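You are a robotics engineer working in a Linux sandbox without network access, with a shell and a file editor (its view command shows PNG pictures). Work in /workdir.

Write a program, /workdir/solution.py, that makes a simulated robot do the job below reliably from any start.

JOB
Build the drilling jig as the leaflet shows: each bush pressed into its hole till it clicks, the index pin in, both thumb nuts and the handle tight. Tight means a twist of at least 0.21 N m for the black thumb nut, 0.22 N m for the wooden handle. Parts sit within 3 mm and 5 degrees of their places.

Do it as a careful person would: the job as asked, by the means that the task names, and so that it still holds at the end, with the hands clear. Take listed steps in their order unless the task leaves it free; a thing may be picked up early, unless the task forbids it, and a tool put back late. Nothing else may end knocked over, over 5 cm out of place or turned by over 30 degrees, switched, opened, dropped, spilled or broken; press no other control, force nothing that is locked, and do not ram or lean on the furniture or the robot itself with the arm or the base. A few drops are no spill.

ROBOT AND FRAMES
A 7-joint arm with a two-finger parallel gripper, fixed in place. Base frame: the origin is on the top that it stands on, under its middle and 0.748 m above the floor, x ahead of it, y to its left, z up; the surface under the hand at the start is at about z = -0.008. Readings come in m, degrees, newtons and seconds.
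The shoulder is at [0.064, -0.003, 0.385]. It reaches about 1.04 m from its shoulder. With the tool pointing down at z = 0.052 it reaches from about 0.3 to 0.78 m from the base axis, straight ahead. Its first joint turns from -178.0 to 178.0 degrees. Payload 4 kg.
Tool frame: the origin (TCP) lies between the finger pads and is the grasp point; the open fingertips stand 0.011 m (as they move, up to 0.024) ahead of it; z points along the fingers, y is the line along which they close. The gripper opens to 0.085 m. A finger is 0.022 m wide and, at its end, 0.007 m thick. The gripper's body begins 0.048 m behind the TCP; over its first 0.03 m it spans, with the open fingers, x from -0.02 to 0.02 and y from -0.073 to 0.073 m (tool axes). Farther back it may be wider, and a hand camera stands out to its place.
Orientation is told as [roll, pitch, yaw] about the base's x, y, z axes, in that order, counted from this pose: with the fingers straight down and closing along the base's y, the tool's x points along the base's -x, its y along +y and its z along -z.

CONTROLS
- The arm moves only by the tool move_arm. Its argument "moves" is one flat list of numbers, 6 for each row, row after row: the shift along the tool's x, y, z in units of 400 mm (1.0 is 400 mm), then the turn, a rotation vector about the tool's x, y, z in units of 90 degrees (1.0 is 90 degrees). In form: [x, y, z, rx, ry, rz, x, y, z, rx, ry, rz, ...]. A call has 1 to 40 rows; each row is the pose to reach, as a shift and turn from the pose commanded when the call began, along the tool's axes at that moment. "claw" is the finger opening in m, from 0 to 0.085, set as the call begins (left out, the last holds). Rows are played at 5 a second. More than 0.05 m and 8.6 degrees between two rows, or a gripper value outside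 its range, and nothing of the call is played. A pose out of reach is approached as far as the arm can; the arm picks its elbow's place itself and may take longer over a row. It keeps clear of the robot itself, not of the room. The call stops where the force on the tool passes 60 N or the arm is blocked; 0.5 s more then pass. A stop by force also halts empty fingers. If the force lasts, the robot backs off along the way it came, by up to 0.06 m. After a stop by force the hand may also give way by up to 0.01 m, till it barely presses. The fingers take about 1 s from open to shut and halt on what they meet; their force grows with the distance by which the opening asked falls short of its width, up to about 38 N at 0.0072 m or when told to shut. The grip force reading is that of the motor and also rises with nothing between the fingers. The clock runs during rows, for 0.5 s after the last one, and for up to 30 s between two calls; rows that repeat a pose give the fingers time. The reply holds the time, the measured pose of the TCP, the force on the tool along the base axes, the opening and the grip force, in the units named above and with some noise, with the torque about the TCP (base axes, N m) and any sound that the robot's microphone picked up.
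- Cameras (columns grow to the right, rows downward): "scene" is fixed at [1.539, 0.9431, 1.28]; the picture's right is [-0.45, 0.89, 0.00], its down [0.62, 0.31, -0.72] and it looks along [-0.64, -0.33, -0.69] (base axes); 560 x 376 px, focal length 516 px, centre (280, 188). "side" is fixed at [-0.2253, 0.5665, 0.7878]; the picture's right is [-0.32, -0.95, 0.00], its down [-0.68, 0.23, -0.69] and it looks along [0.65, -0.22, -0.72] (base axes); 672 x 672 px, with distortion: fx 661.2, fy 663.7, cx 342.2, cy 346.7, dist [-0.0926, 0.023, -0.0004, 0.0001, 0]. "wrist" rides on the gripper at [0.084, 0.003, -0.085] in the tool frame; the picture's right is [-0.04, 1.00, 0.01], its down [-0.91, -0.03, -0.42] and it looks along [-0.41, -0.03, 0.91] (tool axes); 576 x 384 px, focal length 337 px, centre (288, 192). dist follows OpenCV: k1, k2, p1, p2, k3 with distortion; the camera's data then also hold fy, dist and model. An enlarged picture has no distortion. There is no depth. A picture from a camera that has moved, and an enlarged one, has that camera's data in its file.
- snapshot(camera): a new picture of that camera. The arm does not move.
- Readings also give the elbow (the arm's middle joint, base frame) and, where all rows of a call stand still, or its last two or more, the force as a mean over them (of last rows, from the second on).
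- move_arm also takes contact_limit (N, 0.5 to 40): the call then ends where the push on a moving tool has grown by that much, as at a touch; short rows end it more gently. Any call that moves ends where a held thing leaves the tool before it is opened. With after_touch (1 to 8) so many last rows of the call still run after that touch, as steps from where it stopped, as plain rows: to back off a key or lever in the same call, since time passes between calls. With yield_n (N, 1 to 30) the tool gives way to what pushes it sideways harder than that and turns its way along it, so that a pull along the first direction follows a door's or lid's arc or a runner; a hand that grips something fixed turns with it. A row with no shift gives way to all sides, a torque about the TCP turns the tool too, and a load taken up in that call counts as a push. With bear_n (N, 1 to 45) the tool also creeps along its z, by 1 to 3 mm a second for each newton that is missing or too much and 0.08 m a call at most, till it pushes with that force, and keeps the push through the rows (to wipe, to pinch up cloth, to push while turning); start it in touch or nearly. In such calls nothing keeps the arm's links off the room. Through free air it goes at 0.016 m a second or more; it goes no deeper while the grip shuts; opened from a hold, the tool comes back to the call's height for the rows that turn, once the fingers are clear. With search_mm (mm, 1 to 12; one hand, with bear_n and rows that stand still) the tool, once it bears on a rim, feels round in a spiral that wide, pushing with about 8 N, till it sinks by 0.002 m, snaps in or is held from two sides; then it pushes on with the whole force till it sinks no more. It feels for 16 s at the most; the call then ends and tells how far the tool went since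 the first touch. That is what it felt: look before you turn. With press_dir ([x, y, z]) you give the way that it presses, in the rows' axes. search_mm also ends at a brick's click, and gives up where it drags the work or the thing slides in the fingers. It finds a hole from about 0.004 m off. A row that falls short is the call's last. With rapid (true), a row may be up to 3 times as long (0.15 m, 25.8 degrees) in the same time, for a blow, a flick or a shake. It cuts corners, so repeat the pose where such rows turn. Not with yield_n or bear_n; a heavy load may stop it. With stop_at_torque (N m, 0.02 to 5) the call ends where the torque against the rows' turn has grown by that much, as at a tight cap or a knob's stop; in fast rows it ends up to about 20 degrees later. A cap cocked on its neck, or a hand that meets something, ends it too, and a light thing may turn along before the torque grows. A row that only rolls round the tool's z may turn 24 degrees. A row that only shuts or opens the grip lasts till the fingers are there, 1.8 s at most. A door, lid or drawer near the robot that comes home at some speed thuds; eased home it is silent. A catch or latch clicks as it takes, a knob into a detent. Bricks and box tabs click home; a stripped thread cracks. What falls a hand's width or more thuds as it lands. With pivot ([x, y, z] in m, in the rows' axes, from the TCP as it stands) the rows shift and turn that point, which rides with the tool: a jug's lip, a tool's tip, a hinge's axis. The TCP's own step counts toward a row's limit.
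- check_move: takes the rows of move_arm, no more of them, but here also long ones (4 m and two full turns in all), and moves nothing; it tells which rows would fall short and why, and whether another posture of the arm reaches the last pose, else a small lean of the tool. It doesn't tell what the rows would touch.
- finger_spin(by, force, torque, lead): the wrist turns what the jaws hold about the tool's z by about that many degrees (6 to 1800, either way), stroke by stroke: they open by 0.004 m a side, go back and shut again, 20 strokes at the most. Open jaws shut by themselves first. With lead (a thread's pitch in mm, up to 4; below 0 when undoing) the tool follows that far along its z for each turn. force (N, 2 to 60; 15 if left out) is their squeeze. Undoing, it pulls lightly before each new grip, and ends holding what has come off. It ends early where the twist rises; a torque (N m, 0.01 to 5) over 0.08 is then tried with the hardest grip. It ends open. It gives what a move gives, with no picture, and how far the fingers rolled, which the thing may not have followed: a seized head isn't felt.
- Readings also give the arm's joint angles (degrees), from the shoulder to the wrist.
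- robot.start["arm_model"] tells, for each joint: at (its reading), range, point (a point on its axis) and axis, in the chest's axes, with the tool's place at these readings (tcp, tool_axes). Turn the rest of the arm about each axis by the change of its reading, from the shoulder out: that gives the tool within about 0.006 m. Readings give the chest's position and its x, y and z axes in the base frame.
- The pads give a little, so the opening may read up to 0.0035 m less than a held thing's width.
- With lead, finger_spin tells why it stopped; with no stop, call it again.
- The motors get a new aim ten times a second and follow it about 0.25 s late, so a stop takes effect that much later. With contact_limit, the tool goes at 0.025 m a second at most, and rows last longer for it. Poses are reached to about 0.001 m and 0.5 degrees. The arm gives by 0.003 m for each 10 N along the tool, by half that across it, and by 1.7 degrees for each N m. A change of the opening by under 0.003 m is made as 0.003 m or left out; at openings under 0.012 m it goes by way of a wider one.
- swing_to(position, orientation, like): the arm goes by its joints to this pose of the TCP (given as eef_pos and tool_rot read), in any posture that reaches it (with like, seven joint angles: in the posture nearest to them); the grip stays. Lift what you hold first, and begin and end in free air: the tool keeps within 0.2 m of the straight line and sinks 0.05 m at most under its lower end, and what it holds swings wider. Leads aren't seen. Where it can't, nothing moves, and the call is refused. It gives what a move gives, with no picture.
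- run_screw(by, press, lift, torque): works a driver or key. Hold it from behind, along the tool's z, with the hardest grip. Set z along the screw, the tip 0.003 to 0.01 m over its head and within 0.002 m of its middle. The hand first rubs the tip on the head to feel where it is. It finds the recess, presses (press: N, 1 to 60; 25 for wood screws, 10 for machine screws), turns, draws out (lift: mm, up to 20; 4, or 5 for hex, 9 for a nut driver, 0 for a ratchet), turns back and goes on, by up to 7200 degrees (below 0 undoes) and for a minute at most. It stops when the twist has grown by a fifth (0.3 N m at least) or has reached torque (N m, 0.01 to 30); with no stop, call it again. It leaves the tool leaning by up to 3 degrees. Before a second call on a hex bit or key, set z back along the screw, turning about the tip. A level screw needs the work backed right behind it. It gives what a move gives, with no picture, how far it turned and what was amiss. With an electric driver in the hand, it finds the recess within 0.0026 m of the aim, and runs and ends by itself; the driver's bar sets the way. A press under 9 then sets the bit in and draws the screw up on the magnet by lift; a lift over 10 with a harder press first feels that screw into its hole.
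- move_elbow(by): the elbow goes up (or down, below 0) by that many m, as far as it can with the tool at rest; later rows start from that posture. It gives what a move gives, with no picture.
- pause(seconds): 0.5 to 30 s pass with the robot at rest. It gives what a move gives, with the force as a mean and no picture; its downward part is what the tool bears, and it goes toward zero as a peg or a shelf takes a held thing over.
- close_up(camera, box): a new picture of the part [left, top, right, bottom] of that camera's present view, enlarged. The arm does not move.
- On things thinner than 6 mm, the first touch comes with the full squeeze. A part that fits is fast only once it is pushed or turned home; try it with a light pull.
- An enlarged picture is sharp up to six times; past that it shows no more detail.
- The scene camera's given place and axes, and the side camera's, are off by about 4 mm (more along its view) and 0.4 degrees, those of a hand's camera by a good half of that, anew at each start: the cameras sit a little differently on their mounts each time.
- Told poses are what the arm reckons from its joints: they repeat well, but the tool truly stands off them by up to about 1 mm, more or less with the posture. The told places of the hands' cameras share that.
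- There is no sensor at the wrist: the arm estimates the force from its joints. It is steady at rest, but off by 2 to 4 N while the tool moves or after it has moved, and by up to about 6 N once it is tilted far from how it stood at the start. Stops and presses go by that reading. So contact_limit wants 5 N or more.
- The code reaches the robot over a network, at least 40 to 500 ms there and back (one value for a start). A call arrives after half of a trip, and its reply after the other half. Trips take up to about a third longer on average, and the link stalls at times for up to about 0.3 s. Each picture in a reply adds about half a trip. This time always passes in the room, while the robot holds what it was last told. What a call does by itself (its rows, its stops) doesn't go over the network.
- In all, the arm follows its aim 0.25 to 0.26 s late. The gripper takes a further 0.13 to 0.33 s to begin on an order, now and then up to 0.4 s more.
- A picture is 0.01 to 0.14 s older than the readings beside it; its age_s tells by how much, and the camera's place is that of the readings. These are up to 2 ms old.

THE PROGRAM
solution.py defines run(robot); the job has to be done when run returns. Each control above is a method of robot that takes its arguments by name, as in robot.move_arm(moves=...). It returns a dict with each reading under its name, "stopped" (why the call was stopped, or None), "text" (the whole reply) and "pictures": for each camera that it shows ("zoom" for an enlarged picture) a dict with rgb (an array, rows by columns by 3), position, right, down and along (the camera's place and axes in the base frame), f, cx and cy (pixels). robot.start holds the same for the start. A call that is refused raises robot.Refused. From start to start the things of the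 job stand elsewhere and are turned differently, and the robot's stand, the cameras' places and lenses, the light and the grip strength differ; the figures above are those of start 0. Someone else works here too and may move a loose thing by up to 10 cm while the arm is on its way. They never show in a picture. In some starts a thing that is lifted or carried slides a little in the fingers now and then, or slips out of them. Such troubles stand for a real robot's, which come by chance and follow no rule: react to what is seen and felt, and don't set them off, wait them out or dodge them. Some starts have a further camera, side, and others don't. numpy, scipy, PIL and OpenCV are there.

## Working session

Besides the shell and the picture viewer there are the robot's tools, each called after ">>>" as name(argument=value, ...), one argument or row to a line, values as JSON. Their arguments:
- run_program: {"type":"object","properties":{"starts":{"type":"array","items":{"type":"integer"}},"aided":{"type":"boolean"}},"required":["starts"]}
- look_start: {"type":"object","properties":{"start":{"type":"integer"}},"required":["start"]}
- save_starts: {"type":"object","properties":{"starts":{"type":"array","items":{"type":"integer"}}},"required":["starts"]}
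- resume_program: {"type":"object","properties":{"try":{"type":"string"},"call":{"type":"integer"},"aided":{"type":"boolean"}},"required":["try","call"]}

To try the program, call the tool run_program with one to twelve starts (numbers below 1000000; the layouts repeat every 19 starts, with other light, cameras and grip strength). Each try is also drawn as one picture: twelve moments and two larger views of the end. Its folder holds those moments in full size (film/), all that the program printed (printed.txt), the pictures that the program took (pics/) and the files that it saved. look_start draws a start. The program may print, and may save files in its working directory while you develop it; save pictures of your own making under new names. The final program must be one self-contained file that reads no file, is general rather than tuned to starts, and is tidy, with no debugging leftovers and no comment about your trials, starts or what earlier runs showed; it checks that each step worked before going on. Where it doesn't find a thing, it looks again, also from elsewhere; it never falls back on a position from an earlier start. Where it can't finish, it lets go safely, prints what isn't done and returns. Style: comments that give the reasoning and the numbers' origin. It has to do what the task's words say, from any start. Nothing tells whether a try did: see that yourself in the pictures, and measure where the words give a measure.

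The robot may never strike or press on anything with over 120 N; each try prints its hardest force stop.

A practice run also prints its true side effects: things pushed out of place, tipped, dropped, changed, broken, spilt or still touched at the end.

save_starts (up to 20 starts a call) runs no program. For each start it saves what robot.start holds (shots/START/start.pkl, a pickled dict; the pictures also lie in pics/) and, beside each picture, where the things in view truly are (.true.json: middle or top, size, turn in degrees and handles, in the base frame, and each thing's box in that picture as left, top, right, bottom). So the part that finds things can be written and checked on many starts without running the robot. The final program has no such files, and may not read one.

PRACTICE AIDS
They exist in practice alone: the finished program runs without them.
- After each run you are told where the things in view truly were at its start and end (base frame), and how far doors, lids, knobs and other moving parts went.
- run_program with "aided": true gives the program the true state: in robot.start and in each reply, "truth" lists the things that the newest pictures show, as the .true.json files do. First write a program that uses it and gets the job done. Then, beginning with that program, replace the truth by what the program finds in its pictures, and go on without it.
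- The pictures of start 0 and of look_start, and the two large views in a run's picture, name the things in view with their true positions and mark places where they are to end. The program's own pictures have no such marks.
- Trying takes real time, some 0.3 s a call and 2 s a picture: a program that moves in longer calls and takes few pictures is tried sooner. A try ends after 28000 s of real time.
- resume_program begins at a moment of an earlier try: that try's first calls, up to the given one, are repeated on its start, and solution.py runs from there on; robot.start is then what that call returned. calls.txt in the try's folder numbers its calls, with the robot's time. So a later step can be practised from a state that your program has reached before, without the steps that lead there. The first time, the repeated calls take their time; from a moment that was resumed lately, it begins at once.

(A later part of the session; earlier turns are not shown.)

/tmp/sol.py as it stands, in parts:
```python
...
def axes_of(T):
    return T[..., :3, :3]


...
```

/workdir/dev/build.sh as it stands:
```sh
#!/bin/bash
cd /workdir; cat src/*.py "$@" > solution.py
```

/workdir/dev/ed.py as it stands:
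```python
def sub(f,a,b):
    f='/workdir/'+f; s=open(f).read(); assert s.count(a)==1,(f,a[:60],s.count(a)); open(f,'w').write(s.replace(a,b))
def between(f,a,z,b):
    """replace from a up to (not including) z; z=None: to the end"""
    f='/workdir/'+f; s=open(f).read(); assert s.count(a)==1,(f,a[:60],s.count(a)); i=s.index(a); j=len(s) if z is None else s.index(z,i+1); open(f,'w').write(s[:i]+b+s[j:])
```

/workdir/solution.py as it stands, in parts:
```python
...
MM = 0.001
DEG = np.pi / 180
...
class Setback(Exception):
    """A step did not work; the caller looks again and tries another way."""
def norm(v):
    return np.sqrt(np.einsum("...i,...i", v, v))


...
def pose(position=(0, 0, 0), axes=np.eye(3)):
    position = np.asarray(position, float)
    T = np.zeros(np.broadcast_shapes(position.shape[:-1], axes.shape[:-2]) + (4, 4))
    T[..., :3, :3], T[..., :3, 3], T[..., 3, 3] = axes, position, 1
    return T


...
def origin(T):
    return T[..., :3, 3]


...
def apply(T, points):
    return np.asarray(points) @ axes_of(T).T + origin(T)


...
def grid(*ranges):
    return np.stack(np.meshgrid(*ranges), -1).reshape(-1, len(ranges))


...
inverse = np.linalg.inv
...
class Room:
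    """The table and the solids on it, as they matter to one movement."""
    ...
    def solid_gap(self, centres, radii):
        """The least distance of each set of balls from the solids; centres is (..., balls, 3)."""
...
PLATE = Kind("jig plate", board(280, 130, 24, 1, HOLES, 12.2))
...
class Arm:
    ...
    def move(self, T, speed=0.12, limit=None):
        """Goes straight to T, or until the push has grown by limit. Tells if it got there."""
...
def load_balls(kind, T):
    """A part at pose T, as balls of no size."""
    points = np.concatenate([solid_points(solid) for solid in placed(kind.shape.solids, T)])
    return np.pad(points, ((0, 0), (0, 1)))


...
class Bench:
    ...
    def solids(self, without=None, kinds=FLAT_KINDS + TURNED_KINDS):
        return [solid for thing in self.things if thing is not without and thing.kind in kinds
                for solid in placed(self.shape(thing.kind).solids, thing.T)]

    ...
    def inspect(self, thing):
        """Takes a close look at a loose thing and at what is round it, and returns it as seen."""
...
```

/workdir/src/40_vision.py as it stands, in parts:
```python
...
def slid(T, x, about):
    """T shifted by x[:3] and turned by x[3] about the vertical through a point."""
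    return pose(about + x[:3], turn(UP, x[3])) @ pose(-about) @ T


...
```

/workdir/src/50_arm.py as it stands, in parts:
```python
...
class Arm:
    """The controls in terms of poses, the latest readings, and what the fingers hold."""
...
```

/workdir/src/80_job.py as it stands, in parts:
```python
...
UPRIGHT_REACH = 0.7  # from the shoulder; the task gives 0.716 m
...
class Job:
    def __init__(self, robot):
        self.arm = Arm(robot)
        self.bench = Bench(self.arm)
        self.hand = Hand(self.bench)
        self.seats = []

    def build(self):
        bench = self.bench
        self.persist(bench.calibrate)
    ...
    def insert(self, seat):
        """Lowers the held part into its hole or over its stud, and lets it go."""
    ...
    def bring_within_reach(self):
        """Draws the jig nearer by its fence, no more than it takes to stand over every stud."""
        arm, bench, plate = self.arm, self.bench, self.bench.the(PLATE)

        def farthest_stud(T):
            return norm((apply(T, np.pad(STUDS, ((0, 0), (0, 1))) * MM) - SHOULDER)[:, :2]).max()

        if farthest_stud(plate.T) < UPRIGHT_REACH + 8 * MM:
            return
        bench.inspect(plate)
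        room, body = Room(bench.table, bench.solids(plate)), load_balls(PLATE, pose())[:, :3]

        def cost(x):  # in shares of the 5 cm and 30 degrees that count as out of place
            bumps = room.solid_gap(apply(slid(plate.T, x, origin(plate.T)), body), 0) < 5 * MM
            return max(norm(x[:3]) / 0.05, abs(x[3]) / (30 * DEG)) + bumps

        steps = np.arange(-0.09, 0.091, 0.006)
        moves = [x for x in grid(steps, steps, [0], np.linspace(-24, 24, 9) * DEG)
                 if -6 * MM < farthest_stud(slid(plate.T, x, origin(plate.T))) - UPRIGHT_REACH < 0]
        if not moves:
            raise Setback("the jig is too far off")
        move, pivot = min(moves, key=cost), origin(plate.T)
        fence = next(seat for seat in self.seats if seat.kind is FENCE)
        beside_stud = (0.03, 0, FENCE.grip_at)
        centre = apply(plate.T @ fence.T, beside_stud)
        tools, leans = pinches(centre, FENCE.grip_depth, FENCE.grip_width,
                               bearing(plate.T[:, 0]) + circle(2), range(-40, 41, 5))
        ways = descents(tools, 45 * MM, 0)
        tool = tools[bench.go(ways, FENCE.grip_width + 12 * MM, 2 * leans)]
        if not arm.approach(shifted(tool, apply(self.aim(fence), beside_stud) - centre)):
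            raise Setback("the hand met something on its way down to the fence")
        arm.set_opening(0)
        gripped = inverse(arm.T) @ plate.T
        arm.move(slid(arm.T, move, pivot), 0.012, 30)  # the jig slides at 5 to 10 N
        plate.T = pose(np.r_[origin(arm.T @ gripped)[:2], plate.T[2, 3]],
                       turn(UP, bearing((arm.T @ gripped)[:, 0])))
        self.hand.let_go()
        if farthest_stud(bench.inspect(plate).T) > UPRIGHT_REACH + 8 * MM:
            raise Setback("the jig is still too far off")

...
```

```bash
cd /workdir && for r in 025_start202 019_start107; do echo == $r; n=$(grep -n "bring_within_reach()" runs/$r/log.txt | head -1 | cut -d: -f1); sed -n "$n,$((n+34))p" runs/$r/log.txt | grep -v -E "identify|pic\? Turn|find_flat" | sed 's/  */ /g' | cut -c1-200; done; grep -n -A8 "^def slid" src/*.py; ls dev/t_*; cat dev/ed.py
```

```text
== 025_start202
 1021.0 #548 bring_within_reach()
 1021.0 #548 inspect(<jig plate [715.1 159.6 -0.6] t0.0 y-38.8>)
 1021.0 #548 view([715.1 159.6 11.4], 0.3, (15, 25, 5, 35), of=<jig plate [715.1 159.6 -0.6] t0.0 y-38.8>)
 1027.1 #552 track pic115 Asse d [-0.07 0.4 -0.02] -0.07 share 0.94
 1027.1 #553 track pic116 Asse d [0.01 0.01 0. ] -0.0 share 0.93
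 1027.1 #553 = <jig plate [715. 160. -0.6] t0.0 y-38.9> [2.0s]
 1038.6 #557 track pic117 Asse d [-0.85 0.13 -0.19] -0.02 share 0.94
 1043.0 #558 . move_arm {'contact_limit': 6.0} [759.4 168.5 48.4] F [0.8, 0.2, 2.2] Tz 0.11 w 0.0484 
 1050.1 #560 . move_arm {'contact_limit': 30} [731.7 128.3 50.3] F [3.4, 2.5, 1.6] Tz 0.01 w 0.0376 
 1051.9 #561 inspect(<jig plate [687.2 138.7 -0.8] t0.0 y-62.0>)
 1051.9 #561 view([687.2 138.7 11.2], 0.3, (15, 25, 5, 35), of=<jig plate [687.2 138.7 -0.8] t0.0 y-62.0>)
 1058.1 #565 track pic118 Asse d [ 1.25 -2. 0.05] 2.2 share 0.95
 1058.1 #566 track pic119 Asse d [ 0. 0.01 -0.09] 0.0 share 0.94
 1058.1 #566 track pic119 Flat d [ 1.35 2.55 -0.88] 0.22 share 0.99
 1058.1 #566 = <jig plate [688.4 136.7 -0.9] t0.0 y-59.8> [2.1s]
 1058.1 #566 take(<thumb nut [704.3 383.8 -0.7] t0.0 y-0.0>, the thumb nut on the left stud)
 1058.1 #566 inspect(<thumb nut [704.3 383.8 -0.7] t0.0 y-0.0>)
 1058.1 #566 view([704.3 383.8 8.3], 0.22, (30, 20, 40, 10, -15, 50, -30), of=<thumb nut [704.3 383.8 -0.7] t0.0 y-0.0>)
 1066.8 #570 = <thumb nut [704.1 383.6 -0.6] t0.0 y-0.0> [2.5s]
 1066.8 #570 plan(<thumb nut [704.1 383.6 -0.6] t0.0 y-0.0>, the thumb nut on the left stud) = grasp 1.0 lean 5 o54 w30 hold [ 1. -0. 29.4] t175.0 y-180.0 [0.5s]
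 1075.8 #573 track pic122 Turn d [ 0.21 -0.31 0.05] -6.7 share 0.98
 1082.0 #576 . move_arm {'contact_limit': 6.0} [703.6 382.1 27.8] F [0.1, 1.5, 1.0] Tz 0.16 w 0.0532 
 1085.5 #578 = True [3.2s]
 1085.5 #578 insert(the thumb nut on the left stud)
 1085.5 #579 track_in_hand pic123 ndar d [-0.05 -0.05 -0.13] [-0.01 -0.05 0. ] share 0.94
 1085.5 #579 ROUTE 2 maxz 0.13 off 0.01 len 0.18 direct 0.16 dq 42
 1090.2 #582 track_in_hand pic124 ndar d [-0.01 -0. 0.02] [-0.01 -0.04 0. ] share 0.93
 1090.2 #583 track pic125 Asse d [ 0.2 -0.69 0.08] -0.06 share 0.94
 1099.4 #588 . move_arm {'contact_limit': 6.0} [675.7 226.1 85.6] F [-1.4, 0.3, -0.3] Tz 0.06 w 0.0288 stopped in row 7: the force on the tool changed by as much as was aske 
 1099.4 #588 LETGO thumb nut along,across,up [0.3 0.1 7.73] cam slant 31 F [-0.43 1.36]
 1101.6 #589 feel(the thumb nut on the left stud)
 1107.9 #594 track pic126 Asse d [ 0.28 -0.27 0.1 ] -0.02 share 0.95
 1113.9 #596 . move_arm {'contact_limit': 6.0} [676.6 227.2 98.9] F [-1.4, -0.7, 0.4] Tz 0.12 w 0.0 stopped in row 15: the force on the tool changed by as much as was ask 
 1113.9 #596 = 0.007532 [0.5s]
== 019_start107
 1132.6 #664 bring_within_reach()
 1132.6 #664 inspect(<jig plate [714.4 159.6 -0.7] t0.0 y-38.9>)
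 1132.6 #664 view([714.4 159.6 11.3], 0.3, (15, 25, 5, 35), of=<jig plate [714.4 159.6 -0.7] t0.0 y-38.9>)
 1138.2 #668 track pic149 Asse d [ 0.01 0.04 -0.04] 0.1 share 0.90
 1138.2 #669 track pic150 Asse d [-0. -0.07 0.01] -0.0 share 0.89
 1138.2 #669 = <jig plate [714.4 159.5 -0.7] t0.0 y-38.8> [2.0s]
 1148.2 #673 track pic151 Asse d [-0.3 -0.19 0.3 ] -0.01 share 0.95
 1151.9 #674 . move_arm {'contact_limit': 6.0} [759.9 167.9 48. ] F [1.2, -2.1, -1.9] Tz 0.24 w 0.0484 
 1158.8 #676 . move_arm {'contact_limit': 30} [733. 127.7 52.7] F [5.1, 0.2, 0.3] Tz 0.55 w 0.0364 
 1160.4 #677 inspect(<jig plate [688.2 138. -0.4] t0.0 y-62.1>)
 1160.4 #677 view([688.2 138. 11.6], 0.3, (15, 25, 5, 35), of=<jig plate [688.2 138. -0.4] t0.0 y-62.1>)
 1166.6 #682 track pic152 Asse d [ 1.01 -3.18 -0.32] 1.98 share 0.95
 1166.6 #683 track pic153 Asse d [-0. -0. -0.02] -0.0 share 0.95
 1166.6 #683 = <jig plate [689.2 134.9 -0.8] t0.0 y-60.1> [1.8s]
 1166.6 #683 take(<thumb nut [521.2 169.6 -0.9] t0.0 y-0.6>, the thumb nut on the left stud)
 1166.6 #683 inspect(<thumb nut [521.2 169.6 -0.9] t0.0 y-0.6>)
 1166.6 #683 view([521.2 169.6 8.1], 0.22, (30, 20, 40, 10, -15, 50, -30), of=<thumb nut [521.2 169.6 -0.9] t0.0 y-0.6>)
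 1171.7 #686 = <thumb nut [519.6 171.4 -0.9] t0.0 y-0.0> [1.8s]
 1171.7 #686 plan(<thumb nut [519.6 171.4 -0.9] t0.0 y-0.0>, the thumb nut on the left stud) = grasp 1.0 lean 5 o54 w30 hold [ 1. 0. 29.4] t175.0 y-180.0 [0.6s]
 1177.2 #689 track pic156 Turn d [-0.05 0.19 0.09] -0.02 share 0.98
 1182.0 #692 . move_arm {'contact_limit': 6.0} [520.2 170. 28.3] F [-1.3, -2.6, -1.3] Tz 0.36 w 0.054 
 1185.0 #694 = True [2.7s]
 1185.0 #694 insert(the thumb nut on the left stud)
 1185.0 #695 track_in_hand pic157 ndar d [-0.33 -0.04 0.1 ] [ 0. 0.03 -0. ] share 0.99
 1185.0 #695 ROUTE 2 maxz 0.13 off 0.0 len 0.18 direct 0.17 dq 47
 1189.1 #698 track_in_hand pic158 ndar d [-0.01 -0.01 0.03] [ 0. 0.02 -0. ] share 0.96
 1189.1 #699 track pic159 Asse d [-0.37 -0.35 0.08] 0.01 share 0.94
 1195.5 #704 . move_arm {'contact_limit': 6.0} [678.4 224.7 89.2] F [1.3, -0.7, -0.9] Tz 0.33 w 0.0276 stopped in row 7: the force on the tool changed by as much as was aske 
 1197.8 #705 . move_arm {'contact_limit': 12.0} [677.9 225.1 85.6] F [0.5, -1.5, -0.5] Tz 0.31 w 0.0276 stopped in row 7: the force on the tool changed by as much as was aske 
 1197.8 #705 LETGO thumb nut along,across,up [0.4 0.03 7.04] cam slant 27 F [-1.41 0.7 ]
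 1199.0 #706 feel(the thumb nut on the left stud)
 1204.1 #711 track pic160 Asse d [ 0.32 -0.19 0.09] -0.01 share 0.96
 1209.2 #713 . move_arm {'contact_limit': 6.0} [677.1 225.7 98.6] F [0.1, -3.0, 0.0] Tz 0.37 w 0.0 stopped in row 15: the force on the tool changed by as much as was ask 
 1209.2 #713 = 0.007438 [0.6s]
src/40_vision.py:218:def slid(T, x, about):
src/40_vision.py-219-    """T shifted by x[:3] and turned by x[3] about the vertical through a point."""
src/40_vision.py-220-    return pose(about + x[:3], turn(UP, x[3])) @ pose(-about) @ T
src/40_vision.py-221-
src/40_vision.py-222-
src/40_vision.py-223-def refine(picture, shape, T, reach, screens=(), rise=0.3 * MM, sway=0.01 * DEG):
src/40_vision.py-224-    """The pose near T at which a thing fits the picture, and how well it fits.
src/40_vision.py-225-
src/40_vision.py-226-    Its height is in doubt by rise and its tilt by sway, which is little for a thing at rest.
dev/t_data.py
dev/t_drop.py
dev/t_fence.py
dev/t_job.py
dev/t_resume.py
dev/t_settle.py
dev/t_survey.py
dev/t_torque.py
dev/t_wall.py
def sub(f,a,b):
    f='/workdir/'+f; s=open(f).read(); assert s.count(a)==1,(f,a[:60],s.count(a)); open(f,'w').write(s.replace(a,b))
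def between(f,a,z,b):
    """replace from a up to (not including) z; z=None: to the end"""
    f='/workdir/'+f; s=open(f).read(); assert s.count(a)==1,(f,a[:60],s.count(a)); i=s.index(a); j=len(s) if z is None else s.index(z,i+1); open(f,'w').write(s[:i]+b+s[j:])
```

```bash
cd /workdir && cp solution.py dev/solution_run027.py && python3 - <<'E'
import sys; sys.path.insert(0,'dev')
from ed import *
f='src/80_job.py'
sub(f,'''        self.seats = []

    def build''','''        self.seats = []
        self.jig_place = None  # where the jig stood before it was drawn nearer

    def build''')
between(f,'''        bench.inspect(plate)
        room, body''','''        fence = next(seat for seat''','''        bench.inspect(plate)
        if self.jig_place is None:
            self.jig_place = plate.T
        room, body = Room(bench.table, bench.solids(plate)), load_balls(PLATE, pose())[:, :3]

        def moved(x):  # from its first place, so that several pulls do not add up
            return slid(self.jig_place, x, origin(self.jig_place))

        def cost(x):  # in shares of the 5 cm and 30 degrees that count as out of place
            bumps = room.solid_gap(apply(moved(x), body), 0) < 5 * MM
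            return max(norm(x[:3]) / 0.05, abs(x[3]) / (30 * DEG)) + bumps

        steps = np.arange(-0.09, 0.091, 0.006)
        moves = [x for x in grid(steps, steps, [0], np.linspace(-24, 24, 9) * DEG)
                 if -6 * MM < farthest_stud(moved(x)) - UPRIGHT_REACH < 0]
        if not moves:
            raise Setback("the jig is too far off")
        goal = moved(min(moves, key=cost))
''')
sub(f,'''        arm.move(slid(arm.T, move, pivot), 0.012, 30)  # the jig slides at 5 to 10 N
''','''        goal[2, 3] = plate.T[2, 3]  # neither lifted nor pressed down
        arm.move(goal @ inverse(gripped), 0.012, 30)  # the jig slides at 5 to 10 N
''')
E
sed -n '/def bring_within_reach/,/def finish/p' src/80_job.py; cat dev/t_resume.py; sed -n '/^def refine/,/^def track_in_hand/p' src/40_vision.py | head -90; awk '$2>1130 && $2<1260' runs/027_start316/calls.txt | tr '\n' ';'
```

```text
    def bring_within_reach(self):
        """Draws the jig nearer by its fence, no more than it takes to stand over every stud."""
        arm, bench, plate = self.arm, self.bench, self.bench.the(PLATE)

        def farthest_stud(T):
            return norm((apply(T, np.pad(STUDS, ((0, 0), (0, 1))) * MM) - SHOULDER)[:, :2]).max()

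        if farthest_stud(plate.T) < UPRIGHT_REACH + 8 * MM:
            return
        bench.inspect(plate)
        if self.jig_place is None:
            self.jig_place = plate.T
        room, body = Room(bench.table, bench.solids(plate)), load_balls(PLATE, pose())[:, :3]

        def moved(x):  # from its first place, so that several pulls do not add up
            return slid(self.jig_place, x, origin(self.jig_place))

        def cost(x):  # in shares of the 5 cm and 30 degrees that count as out of place
            bumps = room.solid_gap(apply(moved(x), body), 0) < 5 * MM
            return max(norm(x[:3]) / 0.05, abs(x[3]) / (30 * DEG)) + bumps

        steps = np.arange(-0.09, 0.091, 0.006)
        moves = [x for x in grid(steps, steps, [0], np.linspace(-24, 24, 9) * DEG)
                 if -6 * MM < farthest_stud(moved(x)) - UPRIGHT_REACH < 0]
        if not moves:
            raise Setback("the jig is too far off")
        goal = moved(min(moves, key=cost))
        fence = next(seat for seat in self.seats if seat.kind is FENCE)
        beside_stud = (0.03, 0, FENCE.grip_at)
        centre = apply(plate.T @ fence.T, beside_stud)
        tools, leans = pinches(centre, FENCE.grip_depth, FENCE.grip_width,
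                               bearing(plate.T[:, 0]) + circle(2), range(-40, 41, 5))
        ways = descents(tools, 45 * MM, 0)
        tool = tools[bench.go(ways, FENCE.grip_width + 12 * MM, 2 * leans)]
        if not arm.approach(shifted(tool, apply(self.aim(fence), beside_stud) - centre)):
            raise Setback("the hand met something on its way down to the fence")
        arm.set_opening(0)
        gripped = inverse(arm.T) @ plate.T
        goal[2, 3] = plate.T[2, 3]  # neither lifted nor pressed down
        arm.move(goal @ inverse(gripped), 0.012, 30)  # the jig slides at 5 to 10 N
        plate.T = pose(np.r_[origin(arm.T @ gripped)[:2], plate.T[2, 3]],
                       turn(UP, bearing((arm.T @ gripped)[:, 0])))
        self.hand.let_go()
        if farthest_stud(bench.inspect(plate).T) > UPRIGHT_REACH + 8 * MM:
            raise Setback("the jig is still too far off")

    def finish(self):

def resumed(robot):
    job=Job(robot); b=job.bench; _as=Job.assemble
    def asm(self,seat):
        if self.seats.index(seat)<DONE: seat.fast=True; return self.note(seat,True,True)
        if self.seats.index(seat)<UNTIL: _as(self,seat)
    Job.assemble=asm
    _s=Bench.search
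    Bench.search=lambda self,kinds,rounds=(1,2,3):_s(self,kinds[DONE:] if len(kinds)>10 else kinds,rounds)
    try: job.build()
    except (Setback,Missing) as e: print('gave up',e)
    job.finish()
trace(Hand,'draw_out')
run=guarded(resumed)
def refine(picture, shape, T, reach, screens=(), rise=0.3 * MM, sway=0.01 * DEG):
    """The pose near T at which a thing fits the picture, and how well it fits.

    Its height is in doubt by rise and its tilt by sway, which is little for a thing at rest.
    """
    centre = UP * shape.height / 2

    def place(x):
        return slid(T, x, apply(T, centre)) @ pose(centre, turn(EY, x[4])) @ pose(-centre)

    x, share = fit(picture, shape, place, [reach, reach, rise, reach / shape.radius, sway],
                   np.geomspace(reach, 0.8 * MM, 4), screens)
    return place(x), share


def refine_aslant(picture, shape, T):
    """Likewise for a bar that has fallen on other things, and so may slope and roll."""
    body = shape.solids[0].T
    sight, guesses = unit(picture.eye - origin(T @ body)), []
    for pitch, roll in grid(range(-16, 17, 4), (-24, -12, 0, 12, 24)) * DEG:
        R = turn(unit(np.cross(sight, T[:3, 0])), pitch) @ axes_of(T) @ turn(EX, roll)
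        turned = pose(origin(T @ body), R) @ inverse(body)
        offsets = grid(range(-39, 40, 3), range(-24, 25, 8)) * MM @ [R[:, 0], sight]
        edges = moved_edges(turned, *shape.edges(apply(inverse(turned), picture.eye)))
        evidence, offset = picture.best_offset(*edges, offsets)
        guesses.append((evidence, shifted(turned, offset)))
    start = best_of(guesses)
    x, share = fit(picture, shape, lambda x: start @ small_pose(x), [5 * MM] * 3 + [4 * DEG] * 3,
                   np.geomspace(4, 0.8, 5) * MM)
    return start @ small_pose(x), share


def track(picture, shape, T, span, screens, rise):
    """As refine, for a thing that may be as far as span from T."""
    centre, steps = apply(T, UP * shape.height / 2), np.linspace(-span, span, 17)
    coarse = picture.reduced(centre, span / 12)
    edges, guesses = seen_edges(picture, shape, T, screens), []
    for angle in np.linspace(-1, 1, 7) * min(span / shape.radius, 10 * DEG):
        turned = slid(T, np.r_[0, 0, 0, angle], centre)
        evidence, offset = coarse.best_offset(*moved_edges(turned, *edges), grid(steps, steps, [0]))
        guesses.append((evidence, shifted(turned, offset)))
    # The gleam on bright metal can outdo its outline at first sight, so T itself is tried too.
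    return max(refine(picture, shape, best_of(guesses), max(span / 4, 1.6 * MM), screens, rise),
               refine(picture, shape, T, 1.2 * MM, screens, rise), key=lambda result: result[1])


def track_in_hand(picture, tool, kind, T):
732 1130.1 s move_arm;733 1131.0 s move_arm;734 1131.8 s move_arm;735 1135.7 s move_arm;736 1136.9 s move_arm;737 1138.3 s move_arm;738 1139.5 s move_arm;739 1141.8 s swing_to;740 1144.3 s swing_to;741 1144.4 s close_up;742 1145.7 s move_arm;743 1152.7 s move_arm;744 1154.2 s move_arm;745 1157.4 s swing_to;746 1159.2 s move_arm;747 1159.4 s close_up;748 1160.1 s close_up;749 1163.3 s move_arm;750 1167.1 s swing_to;751 1167.2 s close_up;752 1170.8 s move_arm;753 1172.9 s move_arm;754 1178.0 s move_arm;755 1179.7 s move_arm;756 1181.1 s move_arm;757 1182.0 s move_arm;758 1185.4 s swing_to;759 1187.1 s move_arm;760 1187.2 s close_up;761 1188.0 s close_up;762 1189.9 s swing_to;763 1190.1 s close_up;764 1190.9 s close_up;765 1194.3 s move_arm;766 1197.6 s swing_to;767 1197.8 s close_up;768 1201.3 s move_arm;769 1203.2 s move_arm;770 1205.2 s move_arm;771 1206.9 s move_arm;772 1208.3 s move_arm;773 1210.5 s swing_to;774 1212.1 s move_arm;775 1212.3 s close_up;776 1213.0 s close_up;777 1216.6 s swing_to;778 1216.7 s close_up;779 1218.1 s close_up;780 1220.6 s move_arm;781 1222.3 s swing_to;782 1222.5 s close_up;783 1223.5 s move_arm;784 1224.3 s move_arm;785 1225.2 s move_arm;786 1226.0 s move_arm;787 1229.1 s move_arm;788 1230.8 s move_arm;789 1232.2 s move_arm;790 1232.3 s close_up;791 1234.6 s swing_to;792 1236.3 s swing_to;793 1236.5 s close_up;794 1237.0 s close_up;795 1238.5 s move_arm;796 1239.4 s move_arm;797 1240.2 s move_arm;798 1241.1 s move_arm;799 1242.9 s move_arm;800 1244.2 s move_arm;801 1245.4 s move_arm;802 1247.3 s move_arm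;803 1248.8 s swing_to;804 1248.9 s close_up;805 1250.2 s move_arm;806 1253.9 s move_arm;807 1254.9 s move_arm;808 1255.8 s swing_to;809 1257.4 s move_arm;810 1257.6 s close_up;
```

```bash
cd /workdir && cat > dev/t_short.py <<'E'

DONE,UNTIL=11,13
_mv=Arm.move; PULLS=[]
def _short(self,T,speed=0.12,limit=None):
    if limit==30:
        PULLS.append(1)
        if len(PULLS)==1:
            d=Rotation.from_matrix(axes_of(T)@axes_of(self.T).T).as_rotvec()
            T=pose(origin(self.T)+0.65*origin(T-self.T),Rotation.from_rotvec(0.65*d).as_matrix()@axes_of(self.T))
    return _mv(self,T,speed,limit)
Arm.move=_short
E
dev/build.sh dev/dbg.py dev/t_job.py dev/t_short.py dev/t_resume.py && python3 -c "import solution" && echo ok
```

```text
ok
```

>>> resume_program(
  try="027_start316",
  call=744,
  aided=false,
)

```text
start 316: the program ran to its end; ended at 1805 s after 167 calls; force stops 0; side effects: none; picture: runs/028_start316/film.png
truly, at the start (base frame, m): jig plate middle [0.714, 0.16, 0.03], turned -39.0 degrees; red index pin middle [0.621, 0.062, 0.019], turned 41.0 degrees; beech fence middle [0.429, 0.264, 0.008], turned 55.0 degrees; aluminium spacer middle [0.544, 0.37, 0.003], turned -62.0 degrees; aluminium spacer middle [0.91, 0.334, 0.003], turned 3.0 degrees; gold drill bush middle [0.294, -0.049, 0.008], turned 33.0 degrees; gold drill bush middle [0.5, -0.132, 0.008], turned -69.0 degrees; silver drill bush middle [0.27, 0.05, 0.008], turned -2.0 degrees; silver drill bush middle [0.316, 0.079, 0.008], turned -156.0 degrees; silver drill bush middle [0.528, 0.064, 0.008], turned 142.0 degrees; silver drill bush middle [0.56, -0.108, 0.008], turned -23.0 degrees; gold drill bush middle [0.42, 0.146, 0.008], turned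 -112.0 degrees; black thumb nut middle [0.52, 0.172, 0.008], turned 69.0 degrees; black thumb nut middle [0.703, 0.383, 0.008], turned -132.0 degrees; wooden handle middle [0.823, 0.358, 0.017], turned 14.0 degrees; leaflet middle [0.364, 0.41, 0.132], turned 50.0 degrees
truly, at the end (base frame, m): jig plate middle [0.689, 0.136, 0.03], turned -59.0 degrees; red index pin middle [0.602, 0.214, 0.025], turned 33.0 degrees; beech fence middle [0.717, 0.154, 0.032], turned -59.0 degrees; aluminium spacer middle [0.675, 0.226, 0.045], turned -107.0 degrees; aluminium spacer middle [0.761, 0.08, 0.045], turned -84.0 degrees; gold drill bush middle [0.618, 0.187, 0.022], turned 117.0 degrees; gold drill bush middle [0.634, 0.159, 0.022], turned -118.0 degrees; silver drill bush middle [0.65, 0.131, 0.022], turned 116.0 degrees; silver drill bush middle [0.699, 0.049, 0.022], turned -160.0 degrees; silver drill bush middle [0.683, 0.076, 0.022], turned -116.0 degrees; silver drill bush middle [0.667, 0.104, 0.022], turned -125.0 degrees; gold drill bush middle [0.716, 0.021, 0.022], turned -118.0 degrees; black thumb nut middle [0.762, 0.08, 0.058], turned 46.0 degrees; black thumb nut middle [0.675, 0.227, 0.058], turned -144.0 degrees; wooden handle middle [0.823, 0.358, 0.017], turned 14.0 degrees; drilled block middle [0.456, -0.033, 0.01], turned 50.0 degrees
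#63 the jig is still too far off.
#167 Not done: the handle on the middle stud.
#167 real 611 cpu 35 pics 45
```

```bash
cd /workdir && dev/build.sh && python3 -c "import solution" && python3 dev/lint.py; grep -n -i -E "open\(|truth|pickle|imwrite|debug|trial|\.save" solution.py; diff dev/solution_run027.py solution.py | grep -c '^[<>]'
```

```text
unused run
word 114 # The arm's kinematics: robot.start["arm_model"] with all joints turned to zero.
word 530 # In the page's frame x runs to the right and y up from the middle of its lower edge. Its
word 931     # Straight lines are everywhere, so the edges must be found whichever way they run.
2072 lines
15
```

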